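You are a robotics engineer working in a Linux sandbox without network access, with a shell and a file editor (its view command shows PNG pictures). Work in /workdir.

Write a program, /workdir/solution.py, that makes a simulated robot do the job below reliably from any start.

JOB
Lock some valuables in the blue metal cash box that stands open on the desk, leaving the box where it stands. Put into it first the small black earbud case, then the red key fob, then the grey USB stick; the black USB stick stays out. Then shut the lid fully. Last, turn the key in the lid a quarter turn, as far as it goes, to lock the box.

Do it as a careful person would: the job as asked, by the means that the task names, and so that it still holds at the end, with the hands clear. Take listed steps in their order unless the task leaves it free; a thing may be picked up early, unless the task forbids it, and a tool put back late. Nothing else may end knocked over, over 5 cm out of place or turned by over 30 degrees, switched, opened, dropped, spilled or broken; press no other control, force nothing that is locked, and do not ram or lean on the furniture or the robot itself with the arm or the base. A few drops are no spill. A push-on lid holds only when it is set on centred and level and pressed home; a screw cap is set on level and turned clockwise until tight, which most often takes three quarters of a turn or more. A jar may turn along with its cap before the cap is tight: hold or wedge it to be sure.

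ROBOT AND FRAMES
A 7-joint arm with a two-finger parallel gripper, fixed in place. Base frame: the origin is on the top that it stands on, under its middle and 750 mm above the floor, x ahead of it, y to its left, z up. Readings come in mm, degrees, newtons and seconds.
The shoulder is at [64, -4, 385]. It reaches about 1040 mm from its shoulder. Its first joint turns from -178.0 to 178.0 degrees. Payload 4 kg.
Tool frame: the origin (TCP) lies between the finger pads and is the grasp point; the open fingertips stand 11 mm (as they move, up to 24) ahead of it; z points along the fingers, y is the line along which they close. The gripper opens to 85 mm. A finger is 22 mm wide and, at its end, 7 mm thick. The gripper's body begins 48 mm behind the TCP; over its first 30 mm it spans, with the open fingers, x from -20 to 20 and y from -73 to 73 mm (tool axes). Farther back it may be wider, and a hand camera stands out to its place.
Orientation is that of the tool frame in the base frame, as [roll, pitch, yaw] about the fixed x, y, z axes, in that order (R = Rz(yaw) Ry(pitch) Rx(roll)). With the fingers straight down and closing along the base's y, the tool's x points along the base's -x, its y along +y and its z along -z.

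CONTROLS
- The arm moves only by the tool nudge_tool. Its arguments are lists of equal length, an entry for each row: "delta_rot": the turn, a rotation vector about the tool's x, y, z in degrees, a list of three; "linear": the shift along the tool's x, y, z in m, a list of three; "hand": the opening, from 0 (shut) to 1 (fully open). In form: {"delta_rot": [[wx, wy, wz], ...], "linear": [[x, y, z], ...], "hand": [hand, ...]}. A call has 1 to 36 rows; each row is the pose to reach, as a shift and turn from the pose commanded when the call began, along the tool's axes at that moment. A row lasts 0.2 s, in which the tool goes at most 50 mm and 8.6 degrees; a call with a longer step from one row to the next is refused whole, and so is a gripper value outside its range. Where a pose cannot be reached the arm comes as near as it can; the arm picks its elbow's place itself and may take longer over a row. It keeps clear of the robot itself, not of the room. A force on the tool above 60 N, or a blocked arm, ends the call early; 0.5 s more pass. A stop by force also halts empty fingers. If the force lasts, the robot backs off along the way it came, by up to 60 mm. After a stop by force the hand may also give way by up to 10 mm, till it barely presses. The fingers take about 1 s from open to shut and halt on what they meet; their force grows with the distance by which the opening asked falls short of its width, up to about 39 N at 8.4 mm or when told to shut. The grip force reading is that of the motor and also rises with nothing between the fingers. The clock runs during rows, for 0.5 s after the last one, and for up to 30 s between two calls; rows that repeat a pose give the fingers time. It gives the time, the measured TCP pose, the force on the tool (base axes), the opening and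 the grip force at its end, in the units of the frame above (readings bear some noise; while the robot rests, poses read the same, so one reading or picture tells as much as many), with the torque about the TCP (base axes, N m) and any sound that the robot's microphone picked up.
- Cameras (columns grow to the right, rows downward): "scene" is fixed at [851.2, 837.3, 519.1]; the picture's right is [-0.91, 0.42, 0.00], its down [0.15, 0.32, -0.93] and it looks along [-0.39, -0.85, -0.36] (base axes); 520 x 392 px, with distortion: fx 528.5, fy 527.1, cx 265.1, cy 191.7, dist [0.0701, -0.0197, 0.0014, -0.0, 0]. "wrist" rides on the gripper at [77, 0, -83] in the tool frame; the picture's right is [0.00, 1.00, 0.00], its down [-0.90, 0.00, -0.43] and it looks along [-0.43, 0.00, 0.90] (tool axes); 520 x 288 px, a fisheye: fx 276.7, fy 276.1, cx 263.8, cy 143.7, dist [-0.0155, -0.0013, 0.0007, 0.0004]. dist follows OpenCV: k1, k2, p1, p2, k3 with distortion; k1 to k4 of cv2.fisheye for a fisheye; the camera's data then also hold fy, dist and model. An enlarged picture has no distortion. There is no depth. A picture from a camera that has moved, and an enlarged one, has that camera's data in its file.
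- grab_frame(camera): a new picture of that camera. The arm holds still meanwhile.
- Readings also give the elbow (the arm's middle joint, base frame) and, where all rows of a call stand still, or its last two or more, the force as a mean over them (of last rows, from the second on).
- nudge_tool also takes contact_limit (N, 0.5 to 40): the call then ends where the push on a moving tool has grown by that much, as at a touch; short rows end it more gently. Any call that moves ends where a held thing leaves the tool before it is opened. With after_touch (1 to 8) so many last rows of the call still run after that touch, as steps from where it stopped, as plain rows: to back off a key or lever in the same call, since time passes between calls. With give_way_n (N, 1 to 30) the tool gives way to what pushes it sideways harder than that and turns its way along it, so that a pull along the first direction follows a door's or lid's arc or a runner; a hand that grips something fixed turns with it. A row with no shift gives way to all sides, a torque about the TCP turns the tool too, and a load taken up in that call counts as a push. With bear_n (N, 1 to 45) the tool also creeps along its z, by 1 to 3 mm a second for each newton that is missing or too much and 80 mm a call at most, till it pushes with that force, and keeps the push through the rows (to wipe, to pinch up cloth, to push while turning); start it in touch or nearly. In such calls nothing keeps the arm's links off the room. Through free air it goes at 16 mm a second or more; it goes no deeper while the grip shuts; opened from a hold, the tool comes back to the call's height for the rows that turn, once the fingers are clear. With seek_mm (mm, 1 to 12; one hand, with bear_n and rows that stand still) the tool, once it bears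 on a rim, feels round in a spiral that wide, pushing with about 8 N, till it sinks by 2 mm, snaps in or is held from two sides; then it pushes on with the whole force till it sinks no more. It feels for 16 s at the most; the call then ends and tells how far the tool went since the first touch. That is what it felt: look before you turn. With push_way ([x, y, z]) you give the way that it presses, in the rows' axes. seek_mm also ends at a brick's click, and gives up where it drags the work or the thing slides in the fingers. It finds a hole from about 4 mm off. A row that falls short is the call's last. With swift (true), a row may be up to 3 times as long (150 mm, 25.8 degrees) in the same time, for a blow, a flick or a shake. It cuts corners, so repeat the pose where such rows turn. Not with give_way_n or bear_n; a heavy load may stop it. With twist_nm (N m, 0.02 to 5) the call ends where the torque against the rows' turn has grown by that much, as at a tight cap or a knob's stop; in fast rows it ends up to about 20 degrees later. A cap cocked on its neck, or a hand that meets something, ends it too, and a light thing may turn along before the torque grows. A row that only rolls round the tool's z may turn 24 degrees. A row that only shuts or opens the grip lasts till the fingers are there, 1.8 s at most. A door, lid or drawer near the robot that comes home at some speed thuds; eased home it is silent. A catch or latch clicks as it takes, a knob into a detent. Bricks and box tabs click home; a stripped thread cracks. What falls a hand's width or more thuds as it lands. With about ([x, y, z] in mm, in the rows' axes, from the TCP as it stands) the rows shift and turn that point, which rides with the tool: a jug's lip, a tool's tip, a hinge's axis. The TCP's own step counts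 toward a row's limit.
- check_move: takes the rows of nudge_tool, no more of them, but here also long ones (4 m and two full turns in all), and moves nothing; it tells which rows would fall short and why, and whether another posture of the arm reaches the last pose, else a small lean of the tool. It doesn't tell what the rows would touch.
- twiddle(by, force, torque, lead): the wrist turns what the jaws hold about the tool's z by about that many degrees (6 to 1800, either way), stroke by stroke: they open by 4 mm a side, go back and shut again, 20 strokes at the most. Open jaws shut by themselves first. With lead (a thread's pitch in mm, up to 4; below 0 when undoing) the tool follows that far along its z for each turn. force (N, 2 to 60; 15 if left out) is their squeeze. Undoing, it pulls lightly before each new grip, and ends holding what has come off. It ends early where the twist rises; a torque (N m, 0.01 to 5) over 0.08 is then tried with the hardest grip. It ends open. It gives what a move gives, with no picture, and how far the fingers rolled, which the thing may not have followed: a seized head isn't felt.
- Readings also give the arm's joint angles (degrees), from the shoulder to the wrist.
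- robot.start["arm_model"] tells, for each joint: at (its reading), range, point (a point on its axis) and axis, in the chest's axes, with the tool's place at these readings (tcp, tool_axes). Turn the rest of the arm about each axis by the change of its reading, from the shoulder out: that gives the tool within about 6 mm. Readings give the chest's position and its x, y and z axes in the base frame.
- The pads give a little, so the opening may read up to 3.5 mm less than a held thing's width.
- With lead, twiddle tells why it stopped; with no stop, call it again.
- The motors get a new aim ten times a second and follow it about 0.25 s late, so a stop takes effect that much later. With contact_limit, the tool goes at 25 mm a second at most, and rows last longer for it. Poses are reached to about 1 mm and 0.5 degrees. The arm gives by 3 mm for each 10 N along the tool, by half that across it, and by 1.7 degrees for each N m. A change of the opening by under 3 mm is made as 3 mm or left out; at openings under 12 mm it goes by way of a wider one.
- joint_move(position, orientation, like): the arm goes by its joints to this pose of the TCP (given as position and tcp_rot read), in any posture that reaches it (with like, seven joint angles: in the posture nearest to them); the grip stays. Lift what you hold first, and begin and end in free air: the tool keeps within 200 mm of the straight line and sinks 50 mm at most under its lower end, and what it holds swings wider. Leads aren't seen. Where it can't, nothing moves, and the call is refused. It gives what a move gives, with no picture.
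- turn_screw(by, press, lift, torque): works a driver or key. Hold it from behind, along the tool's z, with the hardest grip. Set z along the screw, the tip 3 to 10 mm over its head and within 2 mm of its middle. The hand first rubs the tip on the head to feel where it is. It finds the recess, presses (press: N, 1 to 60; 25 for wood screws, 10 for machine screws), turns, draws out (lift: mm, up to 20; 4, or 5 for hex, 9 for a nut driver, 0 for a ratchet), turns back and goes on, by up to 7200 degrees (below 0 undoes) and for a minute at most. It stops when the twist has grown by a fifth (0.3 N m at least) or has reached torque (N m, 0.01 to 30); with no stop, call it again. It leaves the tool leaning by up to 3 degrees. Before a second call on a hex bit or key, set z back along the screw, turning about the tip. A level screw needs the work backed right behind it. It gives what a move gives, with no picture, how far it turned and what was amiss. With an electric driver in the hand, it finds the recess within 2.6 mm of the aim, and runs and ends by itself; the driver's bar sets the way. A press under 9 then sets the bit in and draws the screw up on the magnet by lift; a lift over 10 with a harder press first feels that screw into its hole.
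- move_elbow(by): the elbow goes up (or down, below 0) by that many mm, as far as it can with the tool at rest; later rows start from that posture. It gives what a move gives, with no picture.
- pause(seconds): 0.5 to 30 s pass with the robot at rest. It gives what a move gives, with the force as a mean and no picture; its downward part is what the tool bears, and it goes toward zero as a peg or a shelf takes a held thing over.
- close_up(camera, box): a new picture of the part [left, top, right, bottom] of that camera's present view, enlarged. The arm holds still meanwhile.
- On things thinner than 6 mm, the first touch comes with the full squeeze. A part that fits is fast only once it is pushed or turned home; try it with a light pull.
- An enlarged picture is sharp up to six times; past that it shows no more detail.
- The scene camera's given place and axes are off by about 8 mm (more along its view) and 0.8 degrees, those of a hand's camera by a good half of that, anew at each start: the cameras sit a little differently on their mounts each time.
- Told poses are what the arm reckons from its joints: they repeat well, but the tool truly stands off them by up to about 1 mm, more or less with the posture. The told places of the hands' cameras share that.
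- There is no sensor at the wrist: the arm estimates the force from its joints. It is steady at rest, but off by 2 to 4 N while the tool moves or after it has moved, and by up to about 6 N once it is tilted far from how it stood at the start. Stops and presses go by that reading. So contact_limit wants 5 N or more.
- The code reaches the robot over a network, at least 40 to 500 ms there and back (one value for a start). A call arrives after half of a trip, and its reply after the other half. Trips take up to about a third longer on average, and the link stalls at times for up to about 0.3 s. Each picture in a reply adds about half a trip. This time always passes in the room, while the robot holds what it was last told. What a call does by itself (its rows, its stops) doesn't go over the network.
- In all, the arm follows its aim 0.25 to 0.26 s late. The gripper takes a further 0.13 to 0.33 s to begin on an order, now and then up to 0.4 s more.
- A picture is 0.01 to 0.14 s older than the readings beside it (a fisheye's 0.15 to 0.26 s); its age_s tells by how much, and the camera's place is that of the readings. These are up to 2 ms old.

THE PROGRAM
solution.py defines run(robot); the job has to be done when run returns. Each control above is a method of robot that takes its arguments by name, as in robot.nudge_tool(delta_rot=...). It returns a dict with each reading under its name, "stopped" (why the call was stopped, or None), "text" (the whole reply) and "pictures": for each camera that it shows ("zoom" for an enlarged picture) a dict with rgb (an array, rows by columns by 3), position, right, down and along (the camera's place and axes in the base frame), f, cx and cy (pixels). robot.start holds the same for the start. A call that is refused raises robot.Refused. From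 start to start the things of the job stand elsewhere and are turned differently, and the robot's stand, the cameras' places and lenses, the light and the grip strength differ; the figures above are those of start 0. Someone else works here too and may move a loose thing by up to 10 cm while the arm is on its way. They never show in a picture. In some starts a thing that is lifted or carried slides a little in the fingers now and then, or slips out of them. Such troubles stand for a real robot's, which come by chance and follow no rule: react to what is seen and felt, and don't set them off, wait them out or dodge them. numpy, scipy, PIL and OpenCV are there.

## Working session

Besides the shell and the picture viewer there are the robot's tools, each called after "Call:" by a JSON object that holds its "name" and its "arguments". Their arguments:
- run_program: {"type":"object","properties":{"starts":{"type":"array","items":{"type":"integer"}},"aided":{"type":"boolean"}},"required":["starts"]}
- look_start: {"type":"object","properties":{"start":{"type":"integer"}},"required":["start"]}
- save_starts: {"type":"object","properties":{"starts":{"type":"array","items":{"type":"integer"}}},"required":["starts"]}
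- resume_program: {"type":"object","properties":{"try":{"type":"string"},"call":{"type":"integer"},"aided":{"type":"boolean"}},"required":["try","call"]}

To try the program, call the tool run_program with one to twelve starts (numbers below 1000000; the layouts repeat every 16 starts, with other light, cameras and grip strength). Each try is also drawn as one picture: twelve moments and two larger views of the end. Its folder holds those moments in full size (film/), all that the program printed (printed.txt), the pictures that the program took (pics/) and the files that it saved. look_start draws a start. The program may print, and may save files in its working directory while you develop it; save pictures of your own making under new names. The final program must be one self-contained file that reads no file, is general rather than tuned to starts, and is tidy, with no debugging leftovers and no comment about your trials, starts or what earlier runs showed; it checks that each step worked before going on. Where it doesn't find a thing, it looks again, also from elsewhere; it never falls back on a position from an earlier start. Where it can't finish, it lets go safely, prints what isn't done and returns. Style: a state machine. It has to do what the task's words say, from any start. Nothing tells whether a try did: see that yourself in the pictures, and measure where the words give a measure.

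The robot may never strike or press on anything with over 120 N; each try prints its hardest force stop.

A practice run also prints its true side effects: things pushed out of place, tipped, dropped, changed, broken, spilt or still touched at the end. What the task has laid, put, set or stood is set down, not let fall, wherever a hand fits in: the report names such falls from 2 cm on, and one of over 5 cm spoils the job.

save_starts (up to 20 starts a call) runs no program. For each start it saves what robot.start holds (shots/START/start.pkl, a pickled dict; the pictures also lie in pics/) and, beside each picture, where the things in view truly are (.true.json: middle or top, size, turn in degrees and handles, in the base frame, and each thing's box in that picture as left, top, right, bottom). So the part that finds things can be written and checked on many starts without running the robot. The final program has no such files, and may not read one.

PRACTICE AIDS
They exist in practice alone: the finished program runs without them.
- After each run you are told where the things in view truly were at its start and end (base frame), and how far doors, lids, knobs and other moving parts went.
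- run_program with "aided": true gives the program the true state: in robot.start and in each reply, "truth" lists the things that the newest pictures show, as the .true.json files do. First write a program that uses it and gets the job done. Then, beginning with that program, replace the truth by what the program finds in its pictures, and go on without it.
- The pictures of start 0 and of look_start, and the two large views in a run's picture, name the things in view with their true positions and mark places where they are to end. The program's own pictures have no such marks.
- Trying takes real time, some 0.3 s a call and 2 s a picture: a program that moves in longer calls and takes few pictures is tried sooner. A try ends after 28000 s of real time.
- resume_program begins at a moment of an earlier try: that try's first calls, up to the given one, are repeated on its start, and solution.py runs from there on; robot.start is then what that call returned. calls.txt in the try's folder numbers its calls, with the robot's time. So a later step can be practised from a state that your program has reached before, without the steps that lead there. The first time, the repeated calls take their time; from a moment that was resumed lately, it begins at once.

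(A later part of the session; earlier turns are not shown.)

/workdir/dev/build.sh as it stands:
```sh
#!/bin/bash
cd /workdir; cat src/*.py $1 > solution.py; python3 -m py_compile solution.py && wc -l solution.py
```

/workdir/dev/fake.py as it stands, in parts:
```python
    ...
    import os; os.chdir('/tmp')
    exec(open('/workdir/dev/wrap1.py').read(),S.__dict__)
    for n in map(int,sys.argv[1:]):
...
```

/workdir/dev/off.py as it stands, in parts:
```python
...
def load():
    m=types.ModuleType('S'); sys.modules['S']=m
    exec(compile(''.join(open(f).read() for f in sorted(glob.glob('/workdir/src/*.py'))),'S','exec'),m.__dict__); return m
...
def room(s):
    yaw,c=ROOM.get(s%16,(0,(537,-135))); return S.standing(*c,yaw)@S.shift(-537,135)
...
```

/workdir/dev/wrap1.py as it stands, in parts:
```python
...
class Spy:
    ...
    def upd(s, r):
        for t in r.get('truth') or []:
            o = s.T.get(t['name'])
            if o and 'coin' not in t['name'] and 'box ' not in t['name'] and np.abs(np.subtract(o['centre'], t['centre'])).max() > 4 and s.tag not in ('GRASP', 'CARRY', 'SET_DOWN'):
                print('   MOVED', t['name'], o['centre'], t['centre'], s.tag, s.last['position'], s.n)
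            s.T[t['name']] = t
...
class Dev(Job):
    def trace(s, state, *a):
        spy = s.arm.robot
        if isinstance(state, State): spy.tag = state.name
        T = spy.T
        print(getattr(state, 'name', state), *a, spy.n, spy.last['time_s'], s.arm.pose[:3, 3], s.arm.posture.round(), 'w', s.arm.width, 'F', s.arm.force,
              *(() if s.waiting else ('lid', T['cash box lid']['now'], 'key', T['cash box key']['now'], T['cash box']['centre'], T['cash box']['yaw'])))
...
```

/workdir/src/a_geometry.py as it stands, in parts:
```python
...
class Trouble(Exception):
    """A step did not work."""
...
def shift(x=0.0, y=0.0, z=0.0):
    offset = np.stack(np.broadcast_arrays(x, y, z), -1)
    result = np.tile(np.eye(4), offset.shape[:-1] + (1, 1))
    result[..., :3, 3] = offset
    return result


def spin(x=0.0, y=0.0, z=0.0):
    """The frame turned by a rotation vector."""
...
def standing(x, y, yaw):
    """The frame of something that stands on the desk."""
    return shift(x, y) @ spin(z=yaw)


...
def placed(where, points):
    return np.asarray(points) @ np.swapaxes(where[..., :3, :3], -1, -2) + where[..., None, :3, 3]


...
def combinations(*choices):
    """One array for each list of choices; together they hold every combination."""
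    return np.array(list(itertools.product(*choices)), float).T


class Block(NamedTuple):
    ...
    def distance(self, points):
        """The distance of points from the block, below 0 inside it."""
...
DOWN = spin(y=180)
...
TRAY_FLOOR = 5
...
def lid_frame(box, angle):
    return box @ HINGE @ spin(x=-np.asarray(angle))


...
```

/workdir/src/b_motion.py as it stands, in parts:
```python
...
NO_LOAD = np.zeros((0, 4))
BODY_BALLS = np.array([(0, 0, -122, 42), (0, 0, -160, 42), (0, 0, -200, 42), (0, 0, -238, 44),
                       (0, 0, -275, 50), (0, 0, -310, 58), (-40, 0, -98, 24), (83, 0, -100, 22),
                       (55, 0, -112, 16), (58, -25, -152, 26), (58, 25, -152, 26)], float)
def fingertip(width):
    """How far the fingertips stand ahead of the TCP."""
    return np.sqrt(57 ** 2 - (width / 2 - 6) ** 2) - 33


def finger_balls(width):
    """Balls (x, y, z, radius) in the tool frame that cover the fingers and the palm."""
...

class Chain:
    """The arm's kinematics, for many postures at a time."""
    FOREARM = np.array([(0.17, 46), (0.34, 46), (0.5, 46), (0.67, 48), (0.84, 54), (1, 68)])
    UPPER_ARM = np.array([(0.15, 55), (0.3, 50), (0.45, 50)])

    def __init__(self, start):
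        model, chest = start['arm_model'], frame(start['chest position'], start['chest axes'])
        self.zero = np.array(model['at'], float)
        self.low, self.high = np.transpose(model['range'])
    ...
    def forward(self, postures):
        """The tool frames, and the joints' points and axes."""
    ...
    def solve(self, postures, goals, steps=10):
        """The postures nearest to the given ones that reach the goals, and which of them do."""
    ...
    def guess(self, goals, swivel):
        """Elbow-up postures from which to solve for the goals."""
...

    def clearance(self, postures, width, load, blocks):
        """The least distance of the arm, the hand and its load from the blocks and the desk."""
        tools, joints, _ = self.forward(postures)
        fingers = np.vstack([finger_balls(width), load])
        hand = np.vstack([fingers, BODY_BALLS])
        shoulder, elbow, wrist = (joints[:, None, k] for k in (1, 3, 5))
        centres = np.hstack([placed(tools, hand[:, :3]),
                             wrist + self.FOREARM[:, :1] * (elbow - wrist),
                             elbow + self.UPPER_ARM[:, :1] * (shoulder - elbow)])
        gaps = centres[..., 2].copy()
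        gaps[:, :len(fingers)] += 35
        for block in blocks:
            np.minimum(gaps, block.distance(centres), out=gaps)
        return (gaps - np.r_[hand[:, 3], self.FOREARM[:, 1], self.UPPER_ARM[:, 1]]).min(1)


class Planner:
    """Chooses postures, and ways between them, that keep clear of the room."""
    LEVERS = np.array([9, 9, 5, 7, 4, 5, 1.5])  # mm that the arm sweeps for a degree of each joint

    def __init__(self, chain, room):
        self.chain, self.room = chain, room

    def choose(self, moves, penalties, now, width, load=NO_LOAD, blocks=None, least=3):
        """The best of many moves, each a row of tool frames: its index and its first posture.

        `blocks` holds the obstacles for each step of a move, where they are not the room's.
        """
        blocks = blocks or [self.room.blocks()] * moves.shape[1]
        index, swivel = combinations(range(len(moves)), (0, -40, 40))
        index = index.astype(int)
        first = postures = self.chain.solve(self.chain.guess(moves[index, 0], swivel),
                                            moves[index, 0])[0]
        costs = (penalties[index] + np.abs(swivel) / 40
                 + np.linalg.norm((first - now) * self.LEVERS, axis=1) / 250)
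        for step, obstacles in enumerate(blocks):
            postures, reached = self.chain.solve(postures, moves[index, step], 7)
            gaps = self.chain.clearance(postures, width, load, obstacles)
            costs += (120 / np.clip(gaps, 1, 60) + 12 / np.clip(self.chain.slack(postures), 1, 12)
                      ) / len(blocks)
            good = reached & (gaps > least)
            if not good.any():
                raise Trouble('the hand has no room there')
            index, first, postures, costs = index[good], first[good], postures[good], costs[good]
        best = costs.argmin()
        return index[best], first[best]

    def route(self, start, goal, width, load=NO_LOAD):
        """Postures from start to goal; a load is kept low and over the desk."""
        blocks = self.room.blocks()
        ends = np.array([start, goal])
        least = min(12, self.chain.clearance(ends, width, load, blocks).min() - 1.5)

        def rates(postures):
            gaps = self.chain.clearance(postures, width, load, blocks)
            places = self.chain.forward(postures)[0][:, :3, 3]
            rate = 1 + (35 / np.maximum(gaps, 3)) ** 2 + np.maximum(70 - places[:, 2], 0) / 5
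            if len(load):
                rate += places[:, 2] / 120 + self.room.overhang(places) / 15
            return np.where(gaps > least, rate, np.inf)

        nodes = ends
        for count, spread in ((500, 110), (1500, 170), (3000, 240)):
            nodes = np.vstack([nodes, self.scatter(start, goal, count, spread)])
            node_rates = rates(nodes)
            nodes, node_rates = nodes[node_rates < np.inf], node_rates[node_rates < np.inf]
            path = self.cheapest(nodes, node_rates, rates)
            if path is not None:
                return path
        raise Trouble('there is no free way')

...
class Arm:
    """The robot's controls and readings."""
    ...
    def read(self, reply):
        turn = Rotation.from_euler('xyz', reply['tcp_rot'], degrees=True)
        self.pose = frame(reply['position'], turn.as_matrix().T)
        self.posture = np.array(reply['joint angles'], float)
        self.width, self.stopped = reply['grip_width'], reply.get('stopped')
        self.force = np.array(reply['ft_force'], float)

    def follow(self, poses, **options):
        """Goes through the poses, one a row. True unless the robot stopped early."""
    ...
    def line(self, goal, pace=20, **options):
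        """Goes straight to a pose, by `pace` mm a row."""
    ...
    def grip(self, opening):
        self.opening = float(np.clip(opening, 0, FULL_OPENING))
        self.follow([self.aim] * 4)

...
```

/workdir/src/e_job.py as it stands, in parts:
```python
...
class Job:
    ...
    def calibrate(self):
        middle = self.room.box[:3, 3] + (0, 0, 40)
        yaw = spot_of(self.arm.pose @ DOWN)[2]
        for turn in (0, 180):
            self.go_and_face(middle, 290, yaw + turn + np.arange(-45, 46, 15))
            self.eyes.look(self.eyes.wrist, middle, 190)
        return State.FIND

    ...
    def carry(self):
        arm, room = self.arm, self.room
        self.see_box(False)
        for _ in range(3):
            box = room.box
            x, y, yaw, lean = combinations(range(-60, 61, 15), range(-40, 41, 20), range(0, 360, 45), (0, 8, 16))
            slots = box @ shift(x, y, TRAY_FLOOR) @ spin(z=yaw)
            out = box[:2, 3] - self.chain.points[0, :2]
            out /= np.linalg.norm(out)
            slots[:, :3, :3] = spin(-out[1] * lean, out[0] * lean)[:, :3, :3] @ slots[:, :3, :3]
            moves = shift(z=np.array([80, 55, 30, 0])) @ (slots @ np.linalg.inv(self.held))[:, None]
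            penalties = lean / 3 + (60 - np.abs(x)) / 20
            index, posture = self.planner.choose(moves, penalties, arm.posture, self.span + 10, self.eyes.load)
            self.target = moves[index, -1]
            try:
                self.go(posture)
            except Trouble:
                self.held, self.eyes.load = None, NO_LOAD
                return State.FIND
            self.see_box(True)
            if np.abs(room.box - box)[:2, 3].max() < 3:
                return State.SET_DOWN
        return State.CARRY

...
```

```bash
cd /workdir && python3 - <<'E'
p='/workdir/src/b_motion.py'; s=open(p).read()
a=s.index("    def clearance(self, postures"); b=s.index("class Planner:")
s=s[:a]+'''    def clearance(self, postures, blocks):
        """The least distance of the arm's links from the blocks."""
        joints = self.forward(postures)[1]
        shoulder, elbow, wrist = (joints[:, None, k] for k in (1, 3, 5))
        centres = np.hstack([wrist + self.FOREARM[:, :1] * (elbow - wrist),
                             elbow + self.UPPER_ARM[:, :1] * (shoulder - elbow)])
        gaps = np.min([block.distance(centres) for block in blocks], 0)
        return (gaps - np.r_[self.FOREARM[:, 1], self.UPPER_ARM[:, 1]]).min(1)


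'''+s[b:]
s=s.replace('''class Chain:''','''def hand_clearance(tools, width, load, blocks):
    """The least distance of the hand and its load from the blocks, and of its body from the desk."""
    balls = np.vstack([BODY_BALLS, finger_balls(width), load])
    centres = placed(tools, balls[:, :3])
    gaps = centres[..., 2].copy()
    gaps[:, len(BODY_BALLS):] += 35
    for block in blocks:
        np.minimum(gaps, block.distance(centres), out=gaps)
    return (gaps - balls[:, 3]).min(1)


class Chain:''')
a=s.index("    def choose(self"); b=s.index("    def route(self")
s=s[:a]+'''    def choose(self, moves, penalties, now, width, load=NO_LOAD, blocks=None, least=3, ample=60):
        """The best of many moves, each a row of tool frames: its index and its first posture.

        `blocks` holds the obstacles for each step of a move, where they are not the room's.
        The hand needs a gap of `least`, and gains nothing by more than `ample`.
        """
        blocks = blocks or [self.room.blocks()] * moves.shape[1]
        index, gaps = np.arange(len(moves)), np.full(len(moves), float(ample))
        for step in reversed(range(len(blocks))):
            gaps = np.minimum(gaps, hand_clearance(moves[index, step], width, load, blocks[step]))
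            index, gaps = self.remaining(gaps > least, index, gaps)
        swivel = np.repeat([0, -40, 40], len(index))
        costs = np.tile(penalties[index] + 100 / np.maximum(gaps, 1), 3) + np.abs(swivel) / 40
        index = np.tile(index, 3)
        first = postures = self.chain.solve(self.chain.guess(moves[index, 0], swivel),
                                            moves[index, 0])[0]
        costs += np.linalg.norm((first - now) * self.LEVERS, axis=1) / 250
        for step, obstacles in enumerate(blocks):
            postures, reached = self.chain.solve(postures, moves[index, step], 7)
            gaps, slack = self.chain.clearance(postures, obstacles), self.chain.slack(postures)
            costs += (200 / np.clip(gaps, 1, 80) + 10 / np.clip(slack, 1, 10)) / len(blocks)
            index, first, postures, costs = self.remaining(reached & (gaps > 12),
                                                           index, first, postures, costs)
        best = costs.argmin()
        return index[best], first[best]

    @staticmethod
    def remaining(good, *arrays):
        if not good.any():
            raise Trouble('the hand has no room there')
        return [array[good] for array in arrays]

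'''+s[b:]
s=s.replace('''        ends = np.array([start, goal])
        least = min(12, self.chain.clearance(ends, width, load, blocks).min() - 1.5)

        def rates(postures):
            gaps = self.chain.clearance(postures, width, load, blocks)
            places = self.chain.forward(postures)[0][:, :3, 3]
''','''        nodes = np.array([start, goal])

        def survey(postures):
            tools = self.chain.forward(postures)[0]
            return tools[:, :3, 3], np.minimum(hand_clearance(tools, width, load, blocks),
                                               self.chain.clearance(postures, blocks) - 10)

        def rates(postures):
            places, gaps = survey(postures)
''').replace("        nodes = ends\n","        least = min(12, survey(nodes)[1].min() - 1.5)\n")
open(p,'w').write(s)
p='/workdir/src/e_job.py'; s=open(p).read()
a=s.index("            x, y, yaw, lean = combinations(range(-60"); b=s.index("            self.target = moves[index, -1]")
s=s[:a]+'''            x, y, yaw, lean = combinations(range(-63, 64, 7), range(-42, 43, 7), range(0, 360, 45), (0, 8, 16))
            slots = box @ shift(x, y, TRAY_FLOOR) @ spin(z=yaw)
            out = box[:2, 3] - self.chain.points[0, :2]
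            out /= np.linalg.norm(out)
            slots[:, :3, :3] = spin(-out[1] * lean, out[0] * lean)[:, :3, :3] @ slots[:, :3, :3]
            moves = shift(z=np.array([80, 55, 30, 0])) @ (slots @ np.linalg.inv(self.held))[:, None]
            penalties = lean / 2 - np.hypot(x, y) / 8
            index, posture = self.planner.choose(moves, penalties, arm.posture, self.span + 10, self.eyes.load, ample=12)
            self.trace('slot', x[index], y[index], yaw[index], lean[index], hand_clearance(moves[index], self.span + 10, self.eyes.load, room.blocks()))
'''+s[b:]
open(p,'w').write(s)
E
cd dev; export OMP_NUM_THREADS=1 OPENBLAS_NUM_THREADS=1; (python3 fake.py 0 1 2 3 4 5 6 7 > /tmp/a.txt 2>&1 &  python3 fake.py 8 9 10 11 12 13 14 15 > /tmp/b.txt 2>&1; wait); cat /tmp/a.txt /tmp/b.txt | grep -E "====|slot|TROUBLE|tab|^key|cpu|short|Error|^\[\[" | cut -c1-120
```

```text
===== 0
slot -21.0 -28.0 90.0 0.0 [32.8 15.9 13.  13. ] 34 69 [796.6  28.6 100.7] [ 4. 74.  2. 32.  0. 68. 68.] w 48 F [0. 0. 0.
slot 56.0 -7.0 0.0 0.0 [32.  16.8 16.  12. ] 54 106 [705.  110.  100.9] [ 10.  65.   1.  55.  -1.  61. -64.] w 28 F [0. 
slot -63.0 21.0 180.0 0.0 [18.8  6.8  6.   4.9] 78 154 [ 187.8 -222.   102. ] [-53.  36.   2. 139.  26.   9. -61.] w 18 
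tab [180.  10.   0.   0.] 105 217 [411.3 169.6 234.6] [ 14.  26.  -5. 109.  -9.  49. 117.] w 48.0 F [0. 0. 0.] lid 100.0
key [0. 0.] 118 253 [507.9  54.5 100.8] [  7.  45.  -0. 106.   0.  30. -57.] w 0.0 F [0. 0. 0.] lid 100.0 key 90.0 [479.
cpu 7.5355870723724365
[[698.0, 75.0, 116.0], [565.0, 112.0, 136.0], [481.0, 54.0, 111.0], [651.0, 97.0, 184.0], [526.0, 120.0, 111.0], [216.0,
===== 1
slot -21.0 -28.0 270.0 0.0 [32.8 15.9 13.  13. ] 33 69 [703.   10.   98.6] [ 1. 63.  1. 59. -1. 58. 90.] w 48 F [0. 0. 0
slot 56.0 -7.0 0.0 0.0 [32.  16.8 16.  12. ] 53 102 [615.  161.  100.9] [16. 55.  0. 77. -0. 47. 70.] w 28 F [0. 0. 0.]
slot -63.0 21.0 180.0 0.0 [18.8  6.8  6.   4.9] 76 157 [ 187.8 -222.   102. ] [-53.  36.   2. 139.  26.   9. -61.] w 18 
tab [ 0.  0. 20.  0.] 98 216 [370.5 -17.5 234.8] [ -4.  16.  -1. 126.   0.  39.  82.] w 48.0 F [0. 0. 0.] lid 100.0 key 
key [180.   0.] 110 249 [399.6 132.2 100.8] [  21.   40.   -0.  123.    0.   18. -122.] w 0.0 F [0. 0. 0.] lid 100.0 key
cpu 10.210469245910645
[[598.0, 85.0, 87.0], [591.0, 115.0, 145.0], [417.0, 112.0, 109.0], [632.0, 59.0, 173.0], [337.0, 106.0, 111.0], [174.0,
===== 2
slot -49.0 7.0 0.0 0.0 [29.6 19.5 17.  11.2] 33 64 [600.3  10.7 101.6] [  8.  63.   4.  63.   5.  71. -13.] w 48 F [0. 0
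slot 56.0 0.0 180.0 0.0 [30.4 16.8 16.  16. ] 53 95 [808.6   4.5 101.4] [  2.  72.  10.  38. -13.  61.  18.] w 28 F [0. 
slot 14.0 -35.0 270.0 0.0 [27.8  9.6  9.   8. ] 78 147 [ 187.8 -222.   102. ] [-53.  36.   2. 139.  26.   9. -61.] w 18 
tab [180.  10.  20.   0.] 100 209 [459.3  -4.3 234.6] [ 10.  23.   5. 116.  11.  38. -71.] w 48.0 F [0. 0. 0.] lid 100.0
key [180.   0.] 112 235 [377.5 121.7 100.8] [ 21.  38.  -0. 127.   0.  15. -78.] w 0.0 F [0. 0. 0.] lid 100.0 key 90.0 [
cpu 8.34324336051941
[[633.0, 164.0, 190.0], [450.0, 107.0, 116.0], [692.0, 101.0, 137.0], [519.0, 180.0, 172.0], [358.0, 56.0, 112.0], [119.
===== 3
TROUBLE the hand has no room there
cpu 0.4686291217803955
===== 4
slot -56.0 0.0 180.0 0.0 [26.9 13.2 10.   9. ] 36 69 [ 651.  -342.    98.6] [ -30.   69.    1.   44.   -1.   67. -117.] 
slot 21.0 -35.0 270.0 8.0 [28.6 12.5 11.9 11.9] 58 108 [ 503.  -321.   100.9] [-36.  52.   0.  85.  -0.  43. -65.] w 28 
slot 63.0 14.0 180.0 16.0 [27.9 11.8  8.   8. ] 81 152 [  11.5 -254.5  102. ] [-95.  37.   1. 138.  25.  10. -64.] w 18 
tab [ 0.  0. 20.  0.] 106 223 [ 230.5 -182.9  234.8] [-48.   9.  -1. 135.   0.  36. 109.] w 48.0 F [0. 0. 0.] lid 100.0 
key [180.   3.] 118 256 [303.3 -48.5 100.8] [ -12.   36.   -0.  141.    1.    6. -107.] w 0.0 F [0. 0. 0.] lid 100.0 key
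cpu 7.7922141551971436
[[615.0, -419.0, 82.0], [557.0, -315.0, 77.0], [460.0, -209.0, 86.0], [330.0, -114.0, 109.0], [404.0, -200.0, 154.0], [2
===== 5
slot 56.0 0.0 0.0 0.0 [26.9 13.2 10.   9. ] 37 72 [744.   32.   98.6] [ 3. 70.  1. 43. -1. 67. 17.] w 48 F [0. 0. 0.]
slot -56.0 -7.0 0.0 0.0 [32.  16.8 16.  12. ] 60 115 [615.  120.  100.9] [12. 54.  0. 80. -0. 46. 30.] w 28 F [0. 0. 0.]
slot -7.0 -35.0 90.0 0.0 [27.8  9.6  9.   5.3] 88 172 [ 187.8 -222.   102. ] [-53.  36.   2. 139.  26.   9. -61.] w 18 F
tab [180.   0. -10.   0.] 108 220 [490.2 101.8 234.8] [ 13.  29.  -0. 102.   0.  49.  -4.] w 48.0 F [0. 0. 0.] lid 100.0
key [180.   0.] 121 257 [339.6  78.  100.8] [ 15.  37.  -0. 136.   1.   7.  -7.] w 0.0 F [0. 0. 0.] lid 100.0 key 90.0 [
cpu 13.452712297439575
[[642.0, 67.0, 221.0], [486.0, 91.0, 298.0], [309.0, 78.0, 253.0], [393.0, 30.0, 109.0], [584.0, 113.0, 235.0], [522.0, 
===== 6
slot -56.0 0.0 0.0 0.0 [26.9 13.2 10.   9. ] 37 72 [555.  121.   98.6] [ 14.  49.   0.  93.  -0.  37. -29.] w 48 F [0. 0
slot 56.0 -7.0 180.0 0.0 [32.  16.8 16.  12. ] 57 103 [731.  121.  100.9] [10. 69.  1. 44. -1. 67. -8.] w 28 F [0. 0. 0.
slot 14.0 28.0 270.0 8.0 [21.4 16.7 12.7  7.5] 83 157 [ 187.8 -222.   102. ] [-53.  36.   2. 139.  26.   9. -61.] w 18 F
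tab [ 0.  0. 20.  0.] 106 210 [346.2  14.2 234.8] [  2.  13.  -1. 130.   0.  37.  72.] w 48.0 F [0. 0. 0.] lid 100.0 key
key [180.   0.] 119 244 [385.6 161.5 100.8] [  26.   39.   -0.  123.    0.   18. -131.] w 0.0 F [0. 0. 0.] lid 100.0 key
cpu 11.94423794746399
[[434.0, 115.0, 140.0], [428.0, 104.0, 109.0], [602.0, 117.0, 113.0], [441.0, 87.0, 135.0], [322.0, 139.0, 111.0], [169.
===== 7
slot -49.0 21.0 315.0 0.0 [28.1 17.1 14.3 12.8] 34 68 [873.2  73.1  87.5] [ 20.  79.  17.  36.  17.  48. -68.] w 48 F [0
slot 56.0 -7.0 180.0 0.0 [32.  16.8 16.  12. ] 53 106 [799.5 158.4 100.4] [ 18.  74.   6.  36.   6.  61. -51.] w 28 F [0
slot -7.0 -35.0 270.0 0.0 [27.8  9.6  9.   9. ] 77 159 [ 187.8 -222.   102. ] [-53.  36.   2. 139.  26.   9. -61.] w 18 
tab [ 0.  0. 20.  0.] 97 207 [386.7 117.4 234.8] [ 19.  20.  -1. 119.   0.  41. -17.] w 48.0 F [0. 0. 0.] lid 100.0 key 
key [0. 0.] 110 246 [538.9 125.4 100.8] [ 15.  48.   0.  97.  -0.  35. -11.] w 0.0 F [0. 0. 0.] lid 100.0 key 90.0 [494.
cpu 10.11585783958435
[[588.0, 120.0, 132.0], [482.0, 80.0, 111.0], [725.0, 83.0, 133.0], [606.0, 42.0, 166.0], [498.0, 173.0, 113.0], [163.0,
===== 8
slot 35.0 14.0 135.0 0.0 [29.2 24.5 20.4 10.5] 34 68 [ 116.6 -787.1   93.9] [-91.  74.  -4.  39.  -7.  50.  33.] w 62 F 
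slot -56.0 -7.0 180.0 0.0 [32.  16.8 16.  12. ] 53 106 [  68.  -582.   100.9] [-89.  56.   0.  76.  -0.  48.  38.] w 28 
slot 0.0 -35.0 270.0 0.0 [27.8  9.6  9.   9. ] 75 156 [-213.4 -180.   102. ] [-141.   37.    4.  134.    4.    5.  -40.]
tab [ 0.  0. 20.  0.] 97 210 [  61.8 -242.8  234.8] [-91.   8.  -1. 136.   0.  35.  18.] w 48.0 F [0. 0. 0.] lid 100.0 k
key [180.   0.] 110 244 [ 108.9 -387.8  100.8] [ -83.   41.   -0.  118.    0.   22. -169.] w 0.0 F [0. 0. 0.] lid 100.0 
cpu 7.662443399429321
[[93.0, -642.0, 121.0], [72.0, -454.0, 155.0], [122.0, -324.0, 108.0], [106.0, -564.0, 168.0], [44.0, -369.0, 111.0], [-
===== 9
slot -49.0 7.0 180.0 0.0 [29.5 19.5 17.  11.2] 34 66 [462.6  32.9 101.6] [ -1.  49.   5. 100. -21.  49. -59.] w 48 F [0.
slot 28.0 -35.0 90.0 0.0 [29.8 13.  12.  12. ] 53 95 [613.  152.  100.9] [ 15.  55.   0.  78.  -0.  47. -37.] w 28 F [0.
slot 42.0 14.0 135.0 0.0 [29.9 25.  20.2  8.4] 79 146 [ 154.8 -222.    96.7] [ -42.   40.   13.  138.   17.   12. -143.]
tab [180.  10.  20.   0.] 100 186 [306.2  36.1 234.6] [  24.   11.    5.  135.   14.   38. -116.] w 48.0 F [0. 0. 0.] li
key [180.   0.] 111 210 [293.1 185.8 100.8] [  38.   37.   -0.  135.    1.    8. -124.] w 0.0 F [0. 0. 0.] lid 100.0 key
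cpu 12.42783522605896
[[518.0, 121.0, 168.0], [350.0, 139.0, 116.0], [539.0, 39.0, 108.0], [517.0, 124.0, 178.0], [266.0, 173.0, 111.0], [139.
===== 10
slot 21.0 -28.0 270.0 0.0 [32.8 15.9 13.  13. ] 36 74 [763.5  -2.1  99.2] [-0. 68.  1. 46. -1. 60.  9.] w 48 F [0. 0. 0.
slot -56.0 -7.0 0.0 0.0 [32.  16.8 16.  12. ] 56 118 [640.   38.  100.9] [  4.  56.   0.  76.  -0.  48. -57.] w 28 F [0.
slot 63.0 21.0 180.0 0.0 [18.8  6.8  6.   4.9] 86 180 [ 187.8 -222.   102. ] [-53.  36.   2. 139.  26.   9. -61.] w 18 F
tab [ 0.  0. 20.  0.] 110 236 [290.5 122.5 234.8] [ 27.  10.  -1. 134.   0.  36. -39.] w 48.0 F [0. 0. 0.] lid 100.0 key
key [0. 0.] 123 276 [440.2  93.4 100.8] [ 14.  41.  -0. 117.   0.  22. -25.] w 0.0 F [0. 0. 0.] lid 100.0 key 90.0 [396.
cpu 11.590557336807251
[[641.0, 74.0, 122.0], [482.0, 110.0, 146.0], [428.0, 117.0, 110.0], [638.0, 94.0, 146.0], [392.0, 46.0, 111.0], [180.0,
===== 11
slot 35.0 14.0 135.0 0.0 [32.2 25.5 21.3 13.5] 33 65 [ 261.7 -793.    91.6] [-75.  73.   1.  42.  -1.  40.  -1.] w 62 F 
slot -56.0 -7.0 180.0 0.0 [32.  16.8 16.  12. ] 52 104 [ 262.  -552.   100.9] [-70.  56.   0.  75.  -1.  49.  41.] w 28 
slot 0.0 -35.0 270.0 0.0 [27.8  9.6  9.   9. ] 78 161 [-122.  -187.8  102. ] [-126.   37.    5.  137.    6.   11.  -56.]
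tab [ 0.  0. 20.  0.] 101 216 [ 165.  -201.4  234.8] [-64.   7.  -1. 139.   0.  35.  -8.] w 48.0 F [0. 0. 0.] lid 100.0 
key [0. 0.] 115 257 [ 214.7 -345.5  100.8] [-66.  40.  -0. 120.   0.  20.  -5.] w 0.0 F [0. 0. 0.] lid 100.0 key 90.0 [2
cpu 7.165731906890869
[[204.0, -631.0, 110.0], [171.0, -435.0, 158.0], [226.0, -283.0, 109.0], [186.0, -552.0, 186.0], [168.0, -448.0, 136.0],
===== 12
slot 56.0 0.0 180.0 0.0 [26.9 13.2 10.   9. ] 34 75 [700.    9.   98.6] [ 1. 63.  1. 59. -1. 58. 40.] w 48 F [0. 0. 0.]
slot -56.0 -7.0 0.0 0.0 [29.6 16.8 16.  15. ] 53 108 [788.5  20.4 102. ] [ 4. 73.  3. 34.  1. 68. 53.] w 28 F [0. 0. 0.]
slot -28.0 -42.0 0.0 8.0 [31.8 21.  18.6  5.9] 77 156 [ 154.8 -222.    96.7] [ -42.   40.   13.  138.   17.   12. -143.]
tab [180.   0.   0.   0.] 98 210 [397.8 183.7 234.8] [ 28.  23.  -0. 113.   0.  44.  74.] w 48.0 F [0. 0. 0.] lid 100.0 
key [180.   0.] 111 239 [432.1  35.2 100.8] [  5.  40.  -0. 121.   0.  19.  98.] w 0.0 F [0. 0. 0.] lid 100.0 key 90.0 [
cpu 13.484402179718018
[[630.0, 105.0, 153.0], [477.0, 92.0, 109.0], [692.0, 26.0, 117.0], [557.0, 19.0, 138.0], [369.0, 60.0, 112.0], [110.0, 
===== 13
slot 21.0 -28.0 270.0 0.0 [32.8 15.9 13.  13. ] 34 66 [700.  108.   98.6] [10. 64.  1. 57. -1. 59. 73.] w 48 F [0. 0. 0.
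slot -56.0 -7.0 180.0 0.0 [32.  16.8 16.  12. ] 55 103 [789.8  47.5 101.5] [ 4. 74.  1. 33. -2. 68.  7.] w 28 F [0. 0. 0
slot 14.0 28.0 180.0 8.0 [25.2 19.  14.7  9.5] 80 153 [ 154.8 -222.    96.7] [ -42.   40.   13.  138.   17.   12. -143.]
tab [180.   0.  20.   0.] 100 200 [260.4 139.  234.8] [ 34.   9.  -1. 136.   0.  35. 126.] w 48.0 F [0. 0. 0.] lid 100.0
key [0. 0.] 112 233 [404.5  89.3 100.8] [ 14.  39.  -0. 124.   0.  17. -34.] w 0.0 F [0. 0. 0.] lid 100.0 key 90.0 [362.
cpu 11.59311819076538
[[650.0, 114.0, 122.0], [578.0, 122.0, 146.0], [395.0, 115.0, 109.0], [728.0, 61.0, 115.0], [632.0, 52.0, 131.0], [498.0
===== 14
slot -7.0 28.0 180.0 8.0 [28.9 19.5 18.4 11.9] 34 61 [582.  141.3  88.7] [12. 76. -1. 39. -4. 95. -9.] w 62 F [0. 0. 0.]
slot 28.0 -35.0 270.0 0.0 [29.8 13.  12.  12. ] 62 126 [616.   34.  100.9] [ 4. 53.  0. 82. -0. 44. 77.] w 28 F [0. 0. 0
slot -42.0 -35.0 270.0 0.0 [27.8  9.6  9.   9. ] 88 181 [ 187.8 -222.   102. ] [-53.  36.   2. 139.  26.   9. -61.] w 18
tab [0. 0. 0. 0.] 110 232 [497.4 114.8 234.8] [ 14.  30.  -0. 100.   0.  50. 167.] w 48.0 F [0. 0. 0.] lid 100.0 key 90.
key [180.   0.] 124 267 [345.  109.4 100.8] [ 21.  37.  -0. 134.   1.   9. -19.] w 0.0 F [0. 0. 0.] lid 100.0 key 90.0 [
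cpu 14.457772731781006
[[620.0, 112.0, 82.0], [652.0, 79.0, 98.0], [678.0, 28.0, 263.0], [555.0, 52.0, 310.0], [336.0, 156.0, 229.0], [402.0, 1
===== 15
slot -42.0 14.0 315.0 0.0 [33.8 23.5 21.3 12.4] 32 65 [819.9   5.5  96.6] [  5.  67.   5.  53.   4.  41. -25.] w 48 F [0
slot 56.0 -7.0 0.0 0.0 [32.  16.8 16.  12. ] 53 114 [658.   -3.  100.9] [-0. 58.  0. 72. -1. 51. -9.] w 28 F [0. 0. 0.]
slot 0.0 -35.0 270.0 0.0 [27.8  9.6  9.   8.1] 77 164 [ 187.8 -222.   102. ] [-53.  36.   2. 139.  26.   9. -61.] w 18 F
tab [ 0.  0. 20.  0.] 98 217 [216.  169.2 234.8] [ 46.   7.  -1. 138.   0.  35. -83.] w 48.0 F [0. 0. 0.] lid 100.0 key 
key [0. 0.] 112 260 [339.4  79.5 100.8] [ 16.  37.  -0. 136.   1.   7. -52.] w 0.0 F [0. 0. 0.] lid 100.0 key 90.0 [303.
cpu 15.539242029190063
[[630.0, 75.0, 106.0], [403.0, 97.0, 140.0], [272.0, 81.0, 111.0], [556.0, 35.0, 95.0], [433.0, 50.0, 106.0], [342.0, 14
```

```bash
cd /workdir && sed -i 's/yaw + turn + np.arange(-45, 46, 15)/yaw + turn + np.arange(-60, 61, 20)/' src/e_job.py && cd dev && python3 fake.py 3 | cut -c1-130 | tail -32; ./build.sh dev/wrap1.py
```

```text
===== 3
SURVEY 0 0.0 [445.1 311.8 399.2] [ 33.  27.  -9.  73.   4.  80. 138.] w 85.2 F [0. 0. 0.]
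CALIBRATE 15 19 [413.4  67.7 480. ] [ 11.   6.  -0.  86.   0.  88. -70.] w 85.0 F [0. 0. 0.]
FIND 21 34 [544.9 100.1 225.2] [  1.  33.  -7. 100. -10.  41.  62.] w 85.0 F [0. 0. 0.]
APPROACH 26 43 [834.5  -5.5 302.5] [ 17.  65.  15.  29.  25.  74. -76.] w 85.0 F [0. 0. 0.]
TROUBLE the hand has no room there
cpu 0.4973752498626709
[]
926 solution.py
```

Call:
{"name": "run_program", "arguments": {"starts": [0], "aided": true}}

```text
start 0: the program ran to its end; ended at 265 s after 122 calls; force stops 0; side effects: usb stick was pushed out of place; picture: runs/011_start0/film.png
truly, at the start (base frame, mm): earbud case middle [804.0, 26.0, 13.0], turned -109.0 degrees; cash box middle [479.0, 89.0, 30.0], turned 40.0 degrees; key fob middle [705.0, 110.0, 6.0], turned -55.0 degrees; USB stick middle [180.0, -222.0, 4.0], turned 180.0 degrees; cash box lid middle [418.0, 162.0, 138.0], turned to 100.0 degrees (shut 0.0, open 100.0); cash box key middle [403.0, 180.0, 178.0], turned to 90.0 degrees (shut 0.0, open 90.0)
truly, at the end (base frame, mm): cash box middle [481.0, 85.0, 30.0], turned 42.0 degrees; USB stick middle [180.0, -222.0, 4.0], turned 180.0 degrees; cash box lid middle [483.0, 83.0, 65.0], turned to -0.0 degrees (shut 0.0, open 100.0); cash box key middle [512.0, 51.0, 82.0], turned to 0.0 degrees (shut 0.0, open 90.0); monitor middle [537.0, -135.0, 211.0], turned 180.0 degrees; monitor cord middle [652.0, -242.0, 57.0]; desk drawer key middle [255.0, 203.0, -78.0], turned to 0.0 degrees (shut 0.0, open 90.0)
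truly, parts that move: cash box lid turns from 0 (shut) to 100 (open) degrees: 100 at the start, -0 to 100 on the way, -0 at the end; cash box key turns from 0 (shut) to 90 (open) degrees: 90 at the start, -0 to 90 on the way, 0 at the end; desk drawer key turns from 0 (shut) to 90 (open) degrees: 0 at the start, 0 to 0 on the way, 0 at the end; desk drawer slides from 0 (shut) to 320 (open) mm: 0 at the start, 0 to 0 on the way, 0 at the end
 stick [419.0, 63.0, 11.0] [180.0, -222.0, 4.0] TURN_KEY [511.1, 51.6, 150.7] 112
   MOVED USB stick [180.0, -222.0, 4.0] [419.0, 63.0, 11.0] TURN_KEY [511.1, 51.6, 150.7] 112
   MOVED USB stick [419.0, 63.0, 11.0] [180.0, -222.0, 4.0] TURN_KEY [510.8, 51.5, 100.6] 113
   MOVED USB stick [180.0, -222.0, 4.0] [419.0, 63.0, 11.0] TURN_KEY [510.8, 51.5, 100.6] 113
key [0. 0.] 113 244.2 [511.   51.7 100.6] [  7.  45.   2. 105.  -2.  30. -54.] w 2.9 F [ 0.3  0.7 -0.4] lid -0.0 key 90.0 [481.0, 86.0, 30.0] 40.0
   MOVED USB stick [419.0, 63.0, 11.0] [180.0, -222.0, 4.0] TURN_KEY [511.0, 51.7, 100.6] 114
   MOVED USB stick [180.0, -222.0, 4.0] [419.0, 60.0, 11.0] TURN_KEY [511.0, 51.7, 100.6] 114
turned 114 250.8 [512.2  51.7 100.5] [ -8.  48. -22. 104.  30.  34.  10.] w 3.6 F [-0.9  0.8  6.9] lid -0.0 key -0.0 [482.0, 85.0, 30.0] 42.0
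   MOVED USB stick [419.0, 60.0, 11.0] [180.0, -222.0, 4.0] TURN_KEY [512.2, 51.7, 100.5] 115
   MOVED USB stick [180.0, -222.0, 4.0] [419.0, 59.0, 11.0] TURN_KEY [512.2, 51.7, 100.5] 115
   MOVED USB stick [419.0, 59.0, 11.0] [180.0, -222.0, 4.0] TURN_KEY [512.0, 51.8, 100.5] 116
   MOVED USB stick [180.0, -222.0, 4.0] [419.0, 59.0, 11.0] TURN_KEY [512.0, 51.8, 100.5] 116
   MOVED USB stick [419.0, 59.0, 11.0] [180.0, -222.0, 4.0] TURN_KEY [510.8, 51.9, 100.5] 117
   MOVED USB stick [180.0, -222.0, 4.0] [419.0, 59.0, 11.0] TURN_KEY [510.8, 51.9, 100.5] 117
CHECK_KEY 117 255.7 [511.   52.1 170.8] [-11.  40. -27. 103.  25.  43.  14.] w 24.8 F [-0.8 -0.3 -0.6] lid -0.0 key 0.0 [481.0, 85.0, 30.0] 42.0
   MOVED USB stick [419.0, 59.0, 11.0] [180.0, -222.0, 4.0] CHECK_KEY [511.0, 52.1, 170.8] 118
   MOVED USB stick [180.0, -222.0, 4.0] [419.0, 59.0, 11.0] CHECK_KEY [511.0, 52.1, 170.8] 118
   MOVED USB stick [419.0, 59.0, 11.0] [180.0, -222.0, 4.0] CHECK_KEY [511.0, 52.1, 170.8] 119
   MOVED USB stick [180.0, -222.0, 4.0] [419.0, 59.0, 11.0] CHECK_KEY [511.0, 52.1, 170.8] 119
   MOVED USB stick [419.0, 59.0, 11.0] [180.0, -222.0, 4.0] CHECK_KEY [503.2, 40.4, 180.3] 120
   MOVED USB stick [180.0, -222.0, 4.0] [419.0, 59.0, 11.0] CHECK_KEY [503.2, 40.4, 180.3] 120
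   MOVED USB stick [419.0, 59.0, 11.0] [180.0, -222.0, 4.0] CHECK_KEY [509.3, 70.0, 212.6] 121
   MOVED USB stick [180.0, -222.0, 4.0] [419.0, 59.0, 11.0] CHECK_KEY [509.3, 70.0, 212.6] 121
   MOVED USB stick [419.0, 59.0, 11.0] [180.0, -222.0, 4.0] CHECK_KEY [509.3, 70.0, 212.6] 122
   MOVED USB stick [180.0, -222.0, 4.0] [419.0, 59.0, 11.0] CHECK_KEY [509.3, 70.0, 212.6] 122
```

```bash
cd /workdir && grep -v "MOVED USB" runs/011_start0/printed.txt | cut -c1-190; python3 - <<'E'
import pickle
L=pickle.load(open('/workdir/runs/011_start0/log.pkl','rb'))
for p in L['pics']:
    if p['todo']==1 and p['tag']=='APPROACH': print([t for t in p['seen'] if 'USB' in t['name']])
E
```

```text
SURVEY 0 0.0 [380.1 320.7 452.3] [ 45.  19.   1.  74.  -0.  86. 135.] w 85.2 F [0. 0. 0.]
   JM off [17.7, -2.0, 5.9, 94.8, 0.1, 87.3, 160.1] [ 11.4  -1.9  -0.4  94.8  -0.   87.1 160.3]
CALIBRATE 16 19.4 [412.1  74.5 479.9] [ 14.   6.   3.  86.  -0.  87. -69.] w 85.2 F [-0.4 -0.4  0.3]
FIND 23 39.2 [504.2  69.7 222.8] [ -5.  44.  -7.  82. -11.  74. 146.] w 85.2 F [-0.6 -0.2 -1. ]
APPROACH 28 51.1 [813.9   3.8 223.1] [  9.  56.   8.  55.   9.  49. -41.] w 85.2 F [-0.6 -0.1  1. ]
GRASP 31 59.8 [796.7  28.3 100.5] [ 3. 74.  1. 32.  2. 68. 67.] w 66.5 F [-1.   0.   0.6]
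CARRY 34 68.0 [796.4  28.6 101. ] [ 3. 74.  0. 32.  2. 68. 67.] w 46.4 F [-0.3  0.  -0.8]
slot -21.0 -28.0 90.0 0.0 [32.8 15.9 13.  13. ] 35 68.0 [796.4  28.6 101. ] [ 3. 74.  0. 32.  2. 68. 67.] w 46.4 F [-0.3  0.  -0.8]
SET_DOWN 39 78.0 [480.6  54.5 111.4] [ 12.  44.   4. 106.   1.  36. -60.] w 45.6 F [-1.  -1.3 -1. ]
   STOP 41 nudge_tool [480.7, 53.9, 31.6] [-0.6, 1.1, 0.1] 45.6 stopped in row 11: the force on the tool changed by as much as was ask None
CHECK_THING 43 88.6 [480.3  54.1 111.2] [ 12.  44.   4. 106.   0.  36. -59.] w 58.0 F [-1.2  0.9  0. ]
FIND 44 88.6 [480.3  54.1 111.2] [ 12.  44.   4. 106.   0.  36. -59.] w 58.0 F [-1.2  0.9  0. ]
APPROACH 47 92.0 [681.7  80.6 321.9] [ 10.  31.   1.  86.   5.  39. -12.] w 58.0 F [-0.7 -0.3  0.1]
GRASP 51 98.3 [704.9 110.1 100.7] [ 10.  64.   2.  55.  -2.  60. -64.] w 46.0 F [-1.2 -0.7 -0.5]
CARRY 54 106.5 [704.6 109.9 101. ] [ 10.  64.   2.  55.  -2.  60. -63.] w 28.1 F [-0.1  0.1  0.4]
slot 56.0 -7.0 180.0 0.0 [32.  16.8 16.  12.5] 55 106.5 [704.6 109.9 101. ] [ 10.  64.   2.  55.  -2.  60. -63.] w 28.1 F [-0.1  0.1  0.4]
SET_DOWN 58 113.5 [525.3 120.2 111.3] [  15.   46.    1.  100.   -1.   35. -153.] w 28.1 F [ 0.6  0.8 -0.8]
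   STOP 60 nudge_tool [526.3, 119.8, 33.1] [-0.3, -0.5, -0.7] 28.1 stopped in row 10: the force on the tool changed by as much as was ask None
CHECK_THING 62 123.7 [526.2 120.2 111.5] [  16.   46.    3.  100.   -4.   35. -151.] w 37.6 F [-0.9  0.5 -1.1]
FIND 63 123.7 [526.2 120.2 111.5] [  16.   46.    3.  100.   -4.   35. -151.] w 37.6 F [-0.9  0.5 -1.1]
APPROACH 70 135.1 [ 210.1 -221.5  321.6] [ -31.   15.    9.  113.   14.   73. -146.] w 37.6 F [-0.3 -0.9 -1.3]
GRASP 74 143.9 [ 227.6 -221.8  101.9] [-44.  37.   6. 135.   6.  12. -47.] w 37.6 F [-0.9 -0.2 -0.7]
CARRY 77 152.3 [ 227.9 -221.7  101.9] [-44.  37.   6. 135.   5.  12. -46.] w 18.4 F [-0.2 -0.6 -1.5]
slot -63.0 21.0 180.0 0.0 [19.5  6.8  6.   5.7] 78 152.3 [ 227.9 -221.7  101.9] [-44.  37.   6. 135.   5.  12. -46.] w 18.4 F [-0.2 -0.6 -1.5]
   JM off [-4.2, 4.4, 3.9, 130.4, -7.7, 62.8, -154.9] [  -0.4    4.4    8.1  130.5   -8.1   62.9 -154.3]
SET_DOWN 86 172.6 [418.1  64.  111.8] [   3.   39.   -4.  119.   -6.   26. -141.] w 18.0 F [-1.2  0.5 -0.5]
   STOP 88 nudge_tool [418.3, 64.3, 35.1] [-0.4, -1.3, -0.5] 18.0 stopped in row 9: the force on the tool changed by as much as was aske None
CHECK_THING 90 182.9 [417.7  64.4 112.3] [   4.   39.   -2.  119.   -8.   26. -139.] w 28.1 F [-0.4  0.5 -1.4]
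CLOSE_LID 91 182.9 [417.7  64.4 112.3] [   4.   39.   -2.  119.   -8.   26. -139.] w 28.1 F [-0.4  0.5 -1.4] lid 100.0 key 90.0 [479.0, 89.0, 30.0] 40.0
   JM off [-20.3, 21.3, -27.1, 133.7, -15.7, 4.6, 42.0] [-19.4  21.2 -25.8 133.5 -22.6   5.2  49.1]
tab [180.  10.   0.   0.] 100 207.2 [411.9 169.6 234.5] [ 12.  26.  -8. 109.  -8.  48. 116.] w 49.9 F [1.  1.5 0.6] lid 99.9 key 90.0 [479.0, 89.0, 30.0] 40.0
   STOP 101 nudge_tool [537.1, 18.9, 94.3] [0.2, -0.5, -0.1] 44.9 stopped in row 33: the held thing left the tool; the commanded pose is thud
arc 101 214.4 [537.1  18.9  94.3] [  1.  48.  -1. 100.   1.  33. 127.] w 44.9 F [ 0.2 -0.5 -0.1] lid -0.0 key 90.0 [482.0, 86.0, 30.0] 40.0
home 102 217.2 [538.   19.7  86.3] [  1.  48.  -1. 100.   1.  32. 127.] w 49.9 F [-6.   0.5 19.2] lid -0.0 key 90.0 [482.0, 86.0, 30.0] 40.0
CHECK_LID 104 221.5 [537.5  19.2 137.2] [  1.  43.  -2.  99.   2.  38. 126.] w 63.6 F [-0.5 -0.2 -0.9] lid -0.0 key 90.0 [482.0, 86.0, 30.0] 40.0
   JM off [-3.9, 46.6, -8.1, 79.2, -7.7, 75.7, 150.8] [ -1.7  46.5  -4.4  79.1 -10.   76.3 152.4]
TURN_KEY 107 224.3 [506.8  72.5 213. ] [ -4.  47.  -8.  79.  -8.  76. 151.] w 63.6 F [-0.6  0.6 -0.6] lid -0.0 key 90.0 [482.0, 86.0, 30.0] 40.0
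key [0. 0.] 113 244.2 [511.   51.7 100.6] [  7.  45.   2. 105.  -2.  30. -54.] w 2.9 F [ 0.3  0.7 -0.4] lid -0.0 key 90.0 [481.0, 86.0, 30.0] 40.0
turned 114 250.8 [512.2  51.7 100.5] [ -8.  48. -22. 104.  30.  34.  10.] w 3.6 F [-0.9  0.8  6.9] lid -0.0 key -0.0 [482.0, 85.0, 30.0] 42.0
CHECK_KEY 117 255.7 [511.   52.1 170.8] [-11.  40. -27. 103.  25.  43.  14.] w 24.8 F [-0.8 -0.3 -0.6] lid -0.0 key 0.0 [481.0, 85.0, 30.0] 42.0
[{'name': 'USB stick', 'centre': [180.0, -222.0, 4.0], 'size': [18.0, 8.0, 56.0], 'yaw': 180.0, 'tilt': 90, 'foot_top_z': [0.0, 8.0]}, {'name': 'USB stick', 'centre': [220.0, -222.0, 4.0], 'size': [18.0, 8.0, 56.0], 'yaw': 180.0, 'tilt': 90, 'foot_top_z': [0.0, 8.0]}]
```

View /workdir/runs/011_start0/film.png

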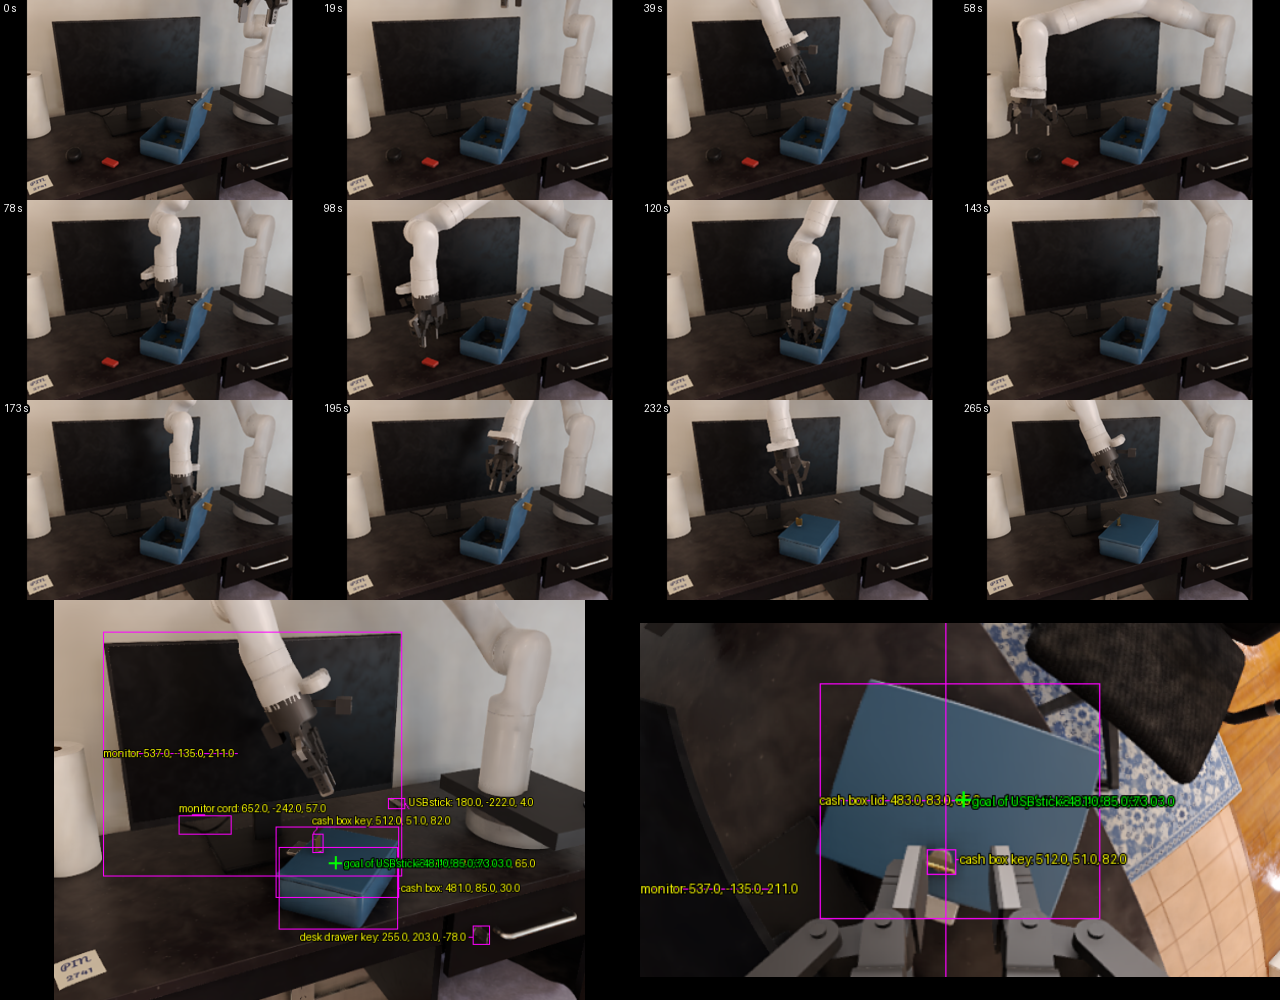

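```bash
cd /workdir && python3 - <<'E'
p='/workdir/dev/wrap1.py'; s=open(p).read()
s=s.replace("""        for t in r.get('truth') or []:
            o =""","""        st = [t for t in r.get('truth') or [] if t['name'] == 'USB stick']
        if len(st) == 2: st[1]['name'] = 'black'
        elif len(st) == 1 and 'black' in s.T and np.linalg.norm(np.subtract(st[0]['centre'], s.T['black']['centre'])) < 12: st[0]['name'] = 'black'
        for t in r.get('truth') or []:
            o =""").replace("'coin' not in t['name'] and 'box ' not in t['name'] and","'coin' not in t['name'] and 'box ' not in t['name'] and 'cord' not in t['name'] and")
open(p,'w').write(s)
E
cat src/*.py dev/wrap1.py > /tmp/x.py; cat >> /tmp/x.py <<'E'
def run(robot):
    spy = Spy(robot); spy.job = j = Dev(spy) if 0 else None
E
python3 - <<'E'
import pickle
print(open('/workdir/runs/011_start0/calls.txt').read().split('\n')[94:102])
E
cat > dev/x1.py <<'E'

def run(robot):
    arm=Arm(robot); box=standing(479,89,40)
    def show(tag):
        r=robot.pause(seconds=.5); T={t['name']:t for t in r['truth']}
        print(tag,'lid',T['cash box lid']['now'],T['cash box']['centre'],T['cash box']['yaw'],r['grip_width'],r['ft_force'],arm.stopped)
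    def arc(angles, flip, first, last, U, depth, fwd):
        done = 1 - angles / 100
        tab = placed(lid_frame(box, angles), [(0, -U, 5.5)])[:, 0]
        return (shift(*tab.T) @ spin(z=40) @ spin(x=first + (last - first) * done) @ shift(0,-fwd,0) @ spin(z=90 + flip) @ DOWN @ shift(z=depth - fingertip(50)))
    arm.opening=64
    for o,w in (((180,0,0,166,11,6),48),((180,0,0,166,11,6),0),((180,0,20,166,11,6),48),((180,0,0,168,12,5),48),((180,0,0,162,7,5),48)):
        print(o,w)
        r=robot.pause(seconds=.5); T={t['name']:t for t in r['truth']}; box=standing(*T['cash box']['centre'][:2],T['cash box']['yaw']); th=T['cash box lid']['now']
        G=arc(np.array([th]),*o)[0]
        arm.line(G@shift(z=-40)); arm.line(G,8); arm.grip(w); show('grip')
        for a,b in ((th,75),(75,50),(50,35)):
            arm.follow(arc(np.r_[np.linspace(a,b,9),b],*o)); show(b)
        arm.follow(arc(np.r_[np.linspace(35,100,22),100],*o)); show('back')
        arm.grip(64); arm.line(arm.aim@shift(z=-40))
E
dev/build.sh dev/x1.py
```

```text
['95 194.9 s close_up', '96 197.4 s nudge_tool', '97 200.2 s joint_move', '98 202.7 s joint_move', '99 205.2 s nudge_tool', '100 207.2 s nudge_tool', '101 214.4 s nudge_tool', '102 217.2 s nudge_tool']
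878 solution.py
```

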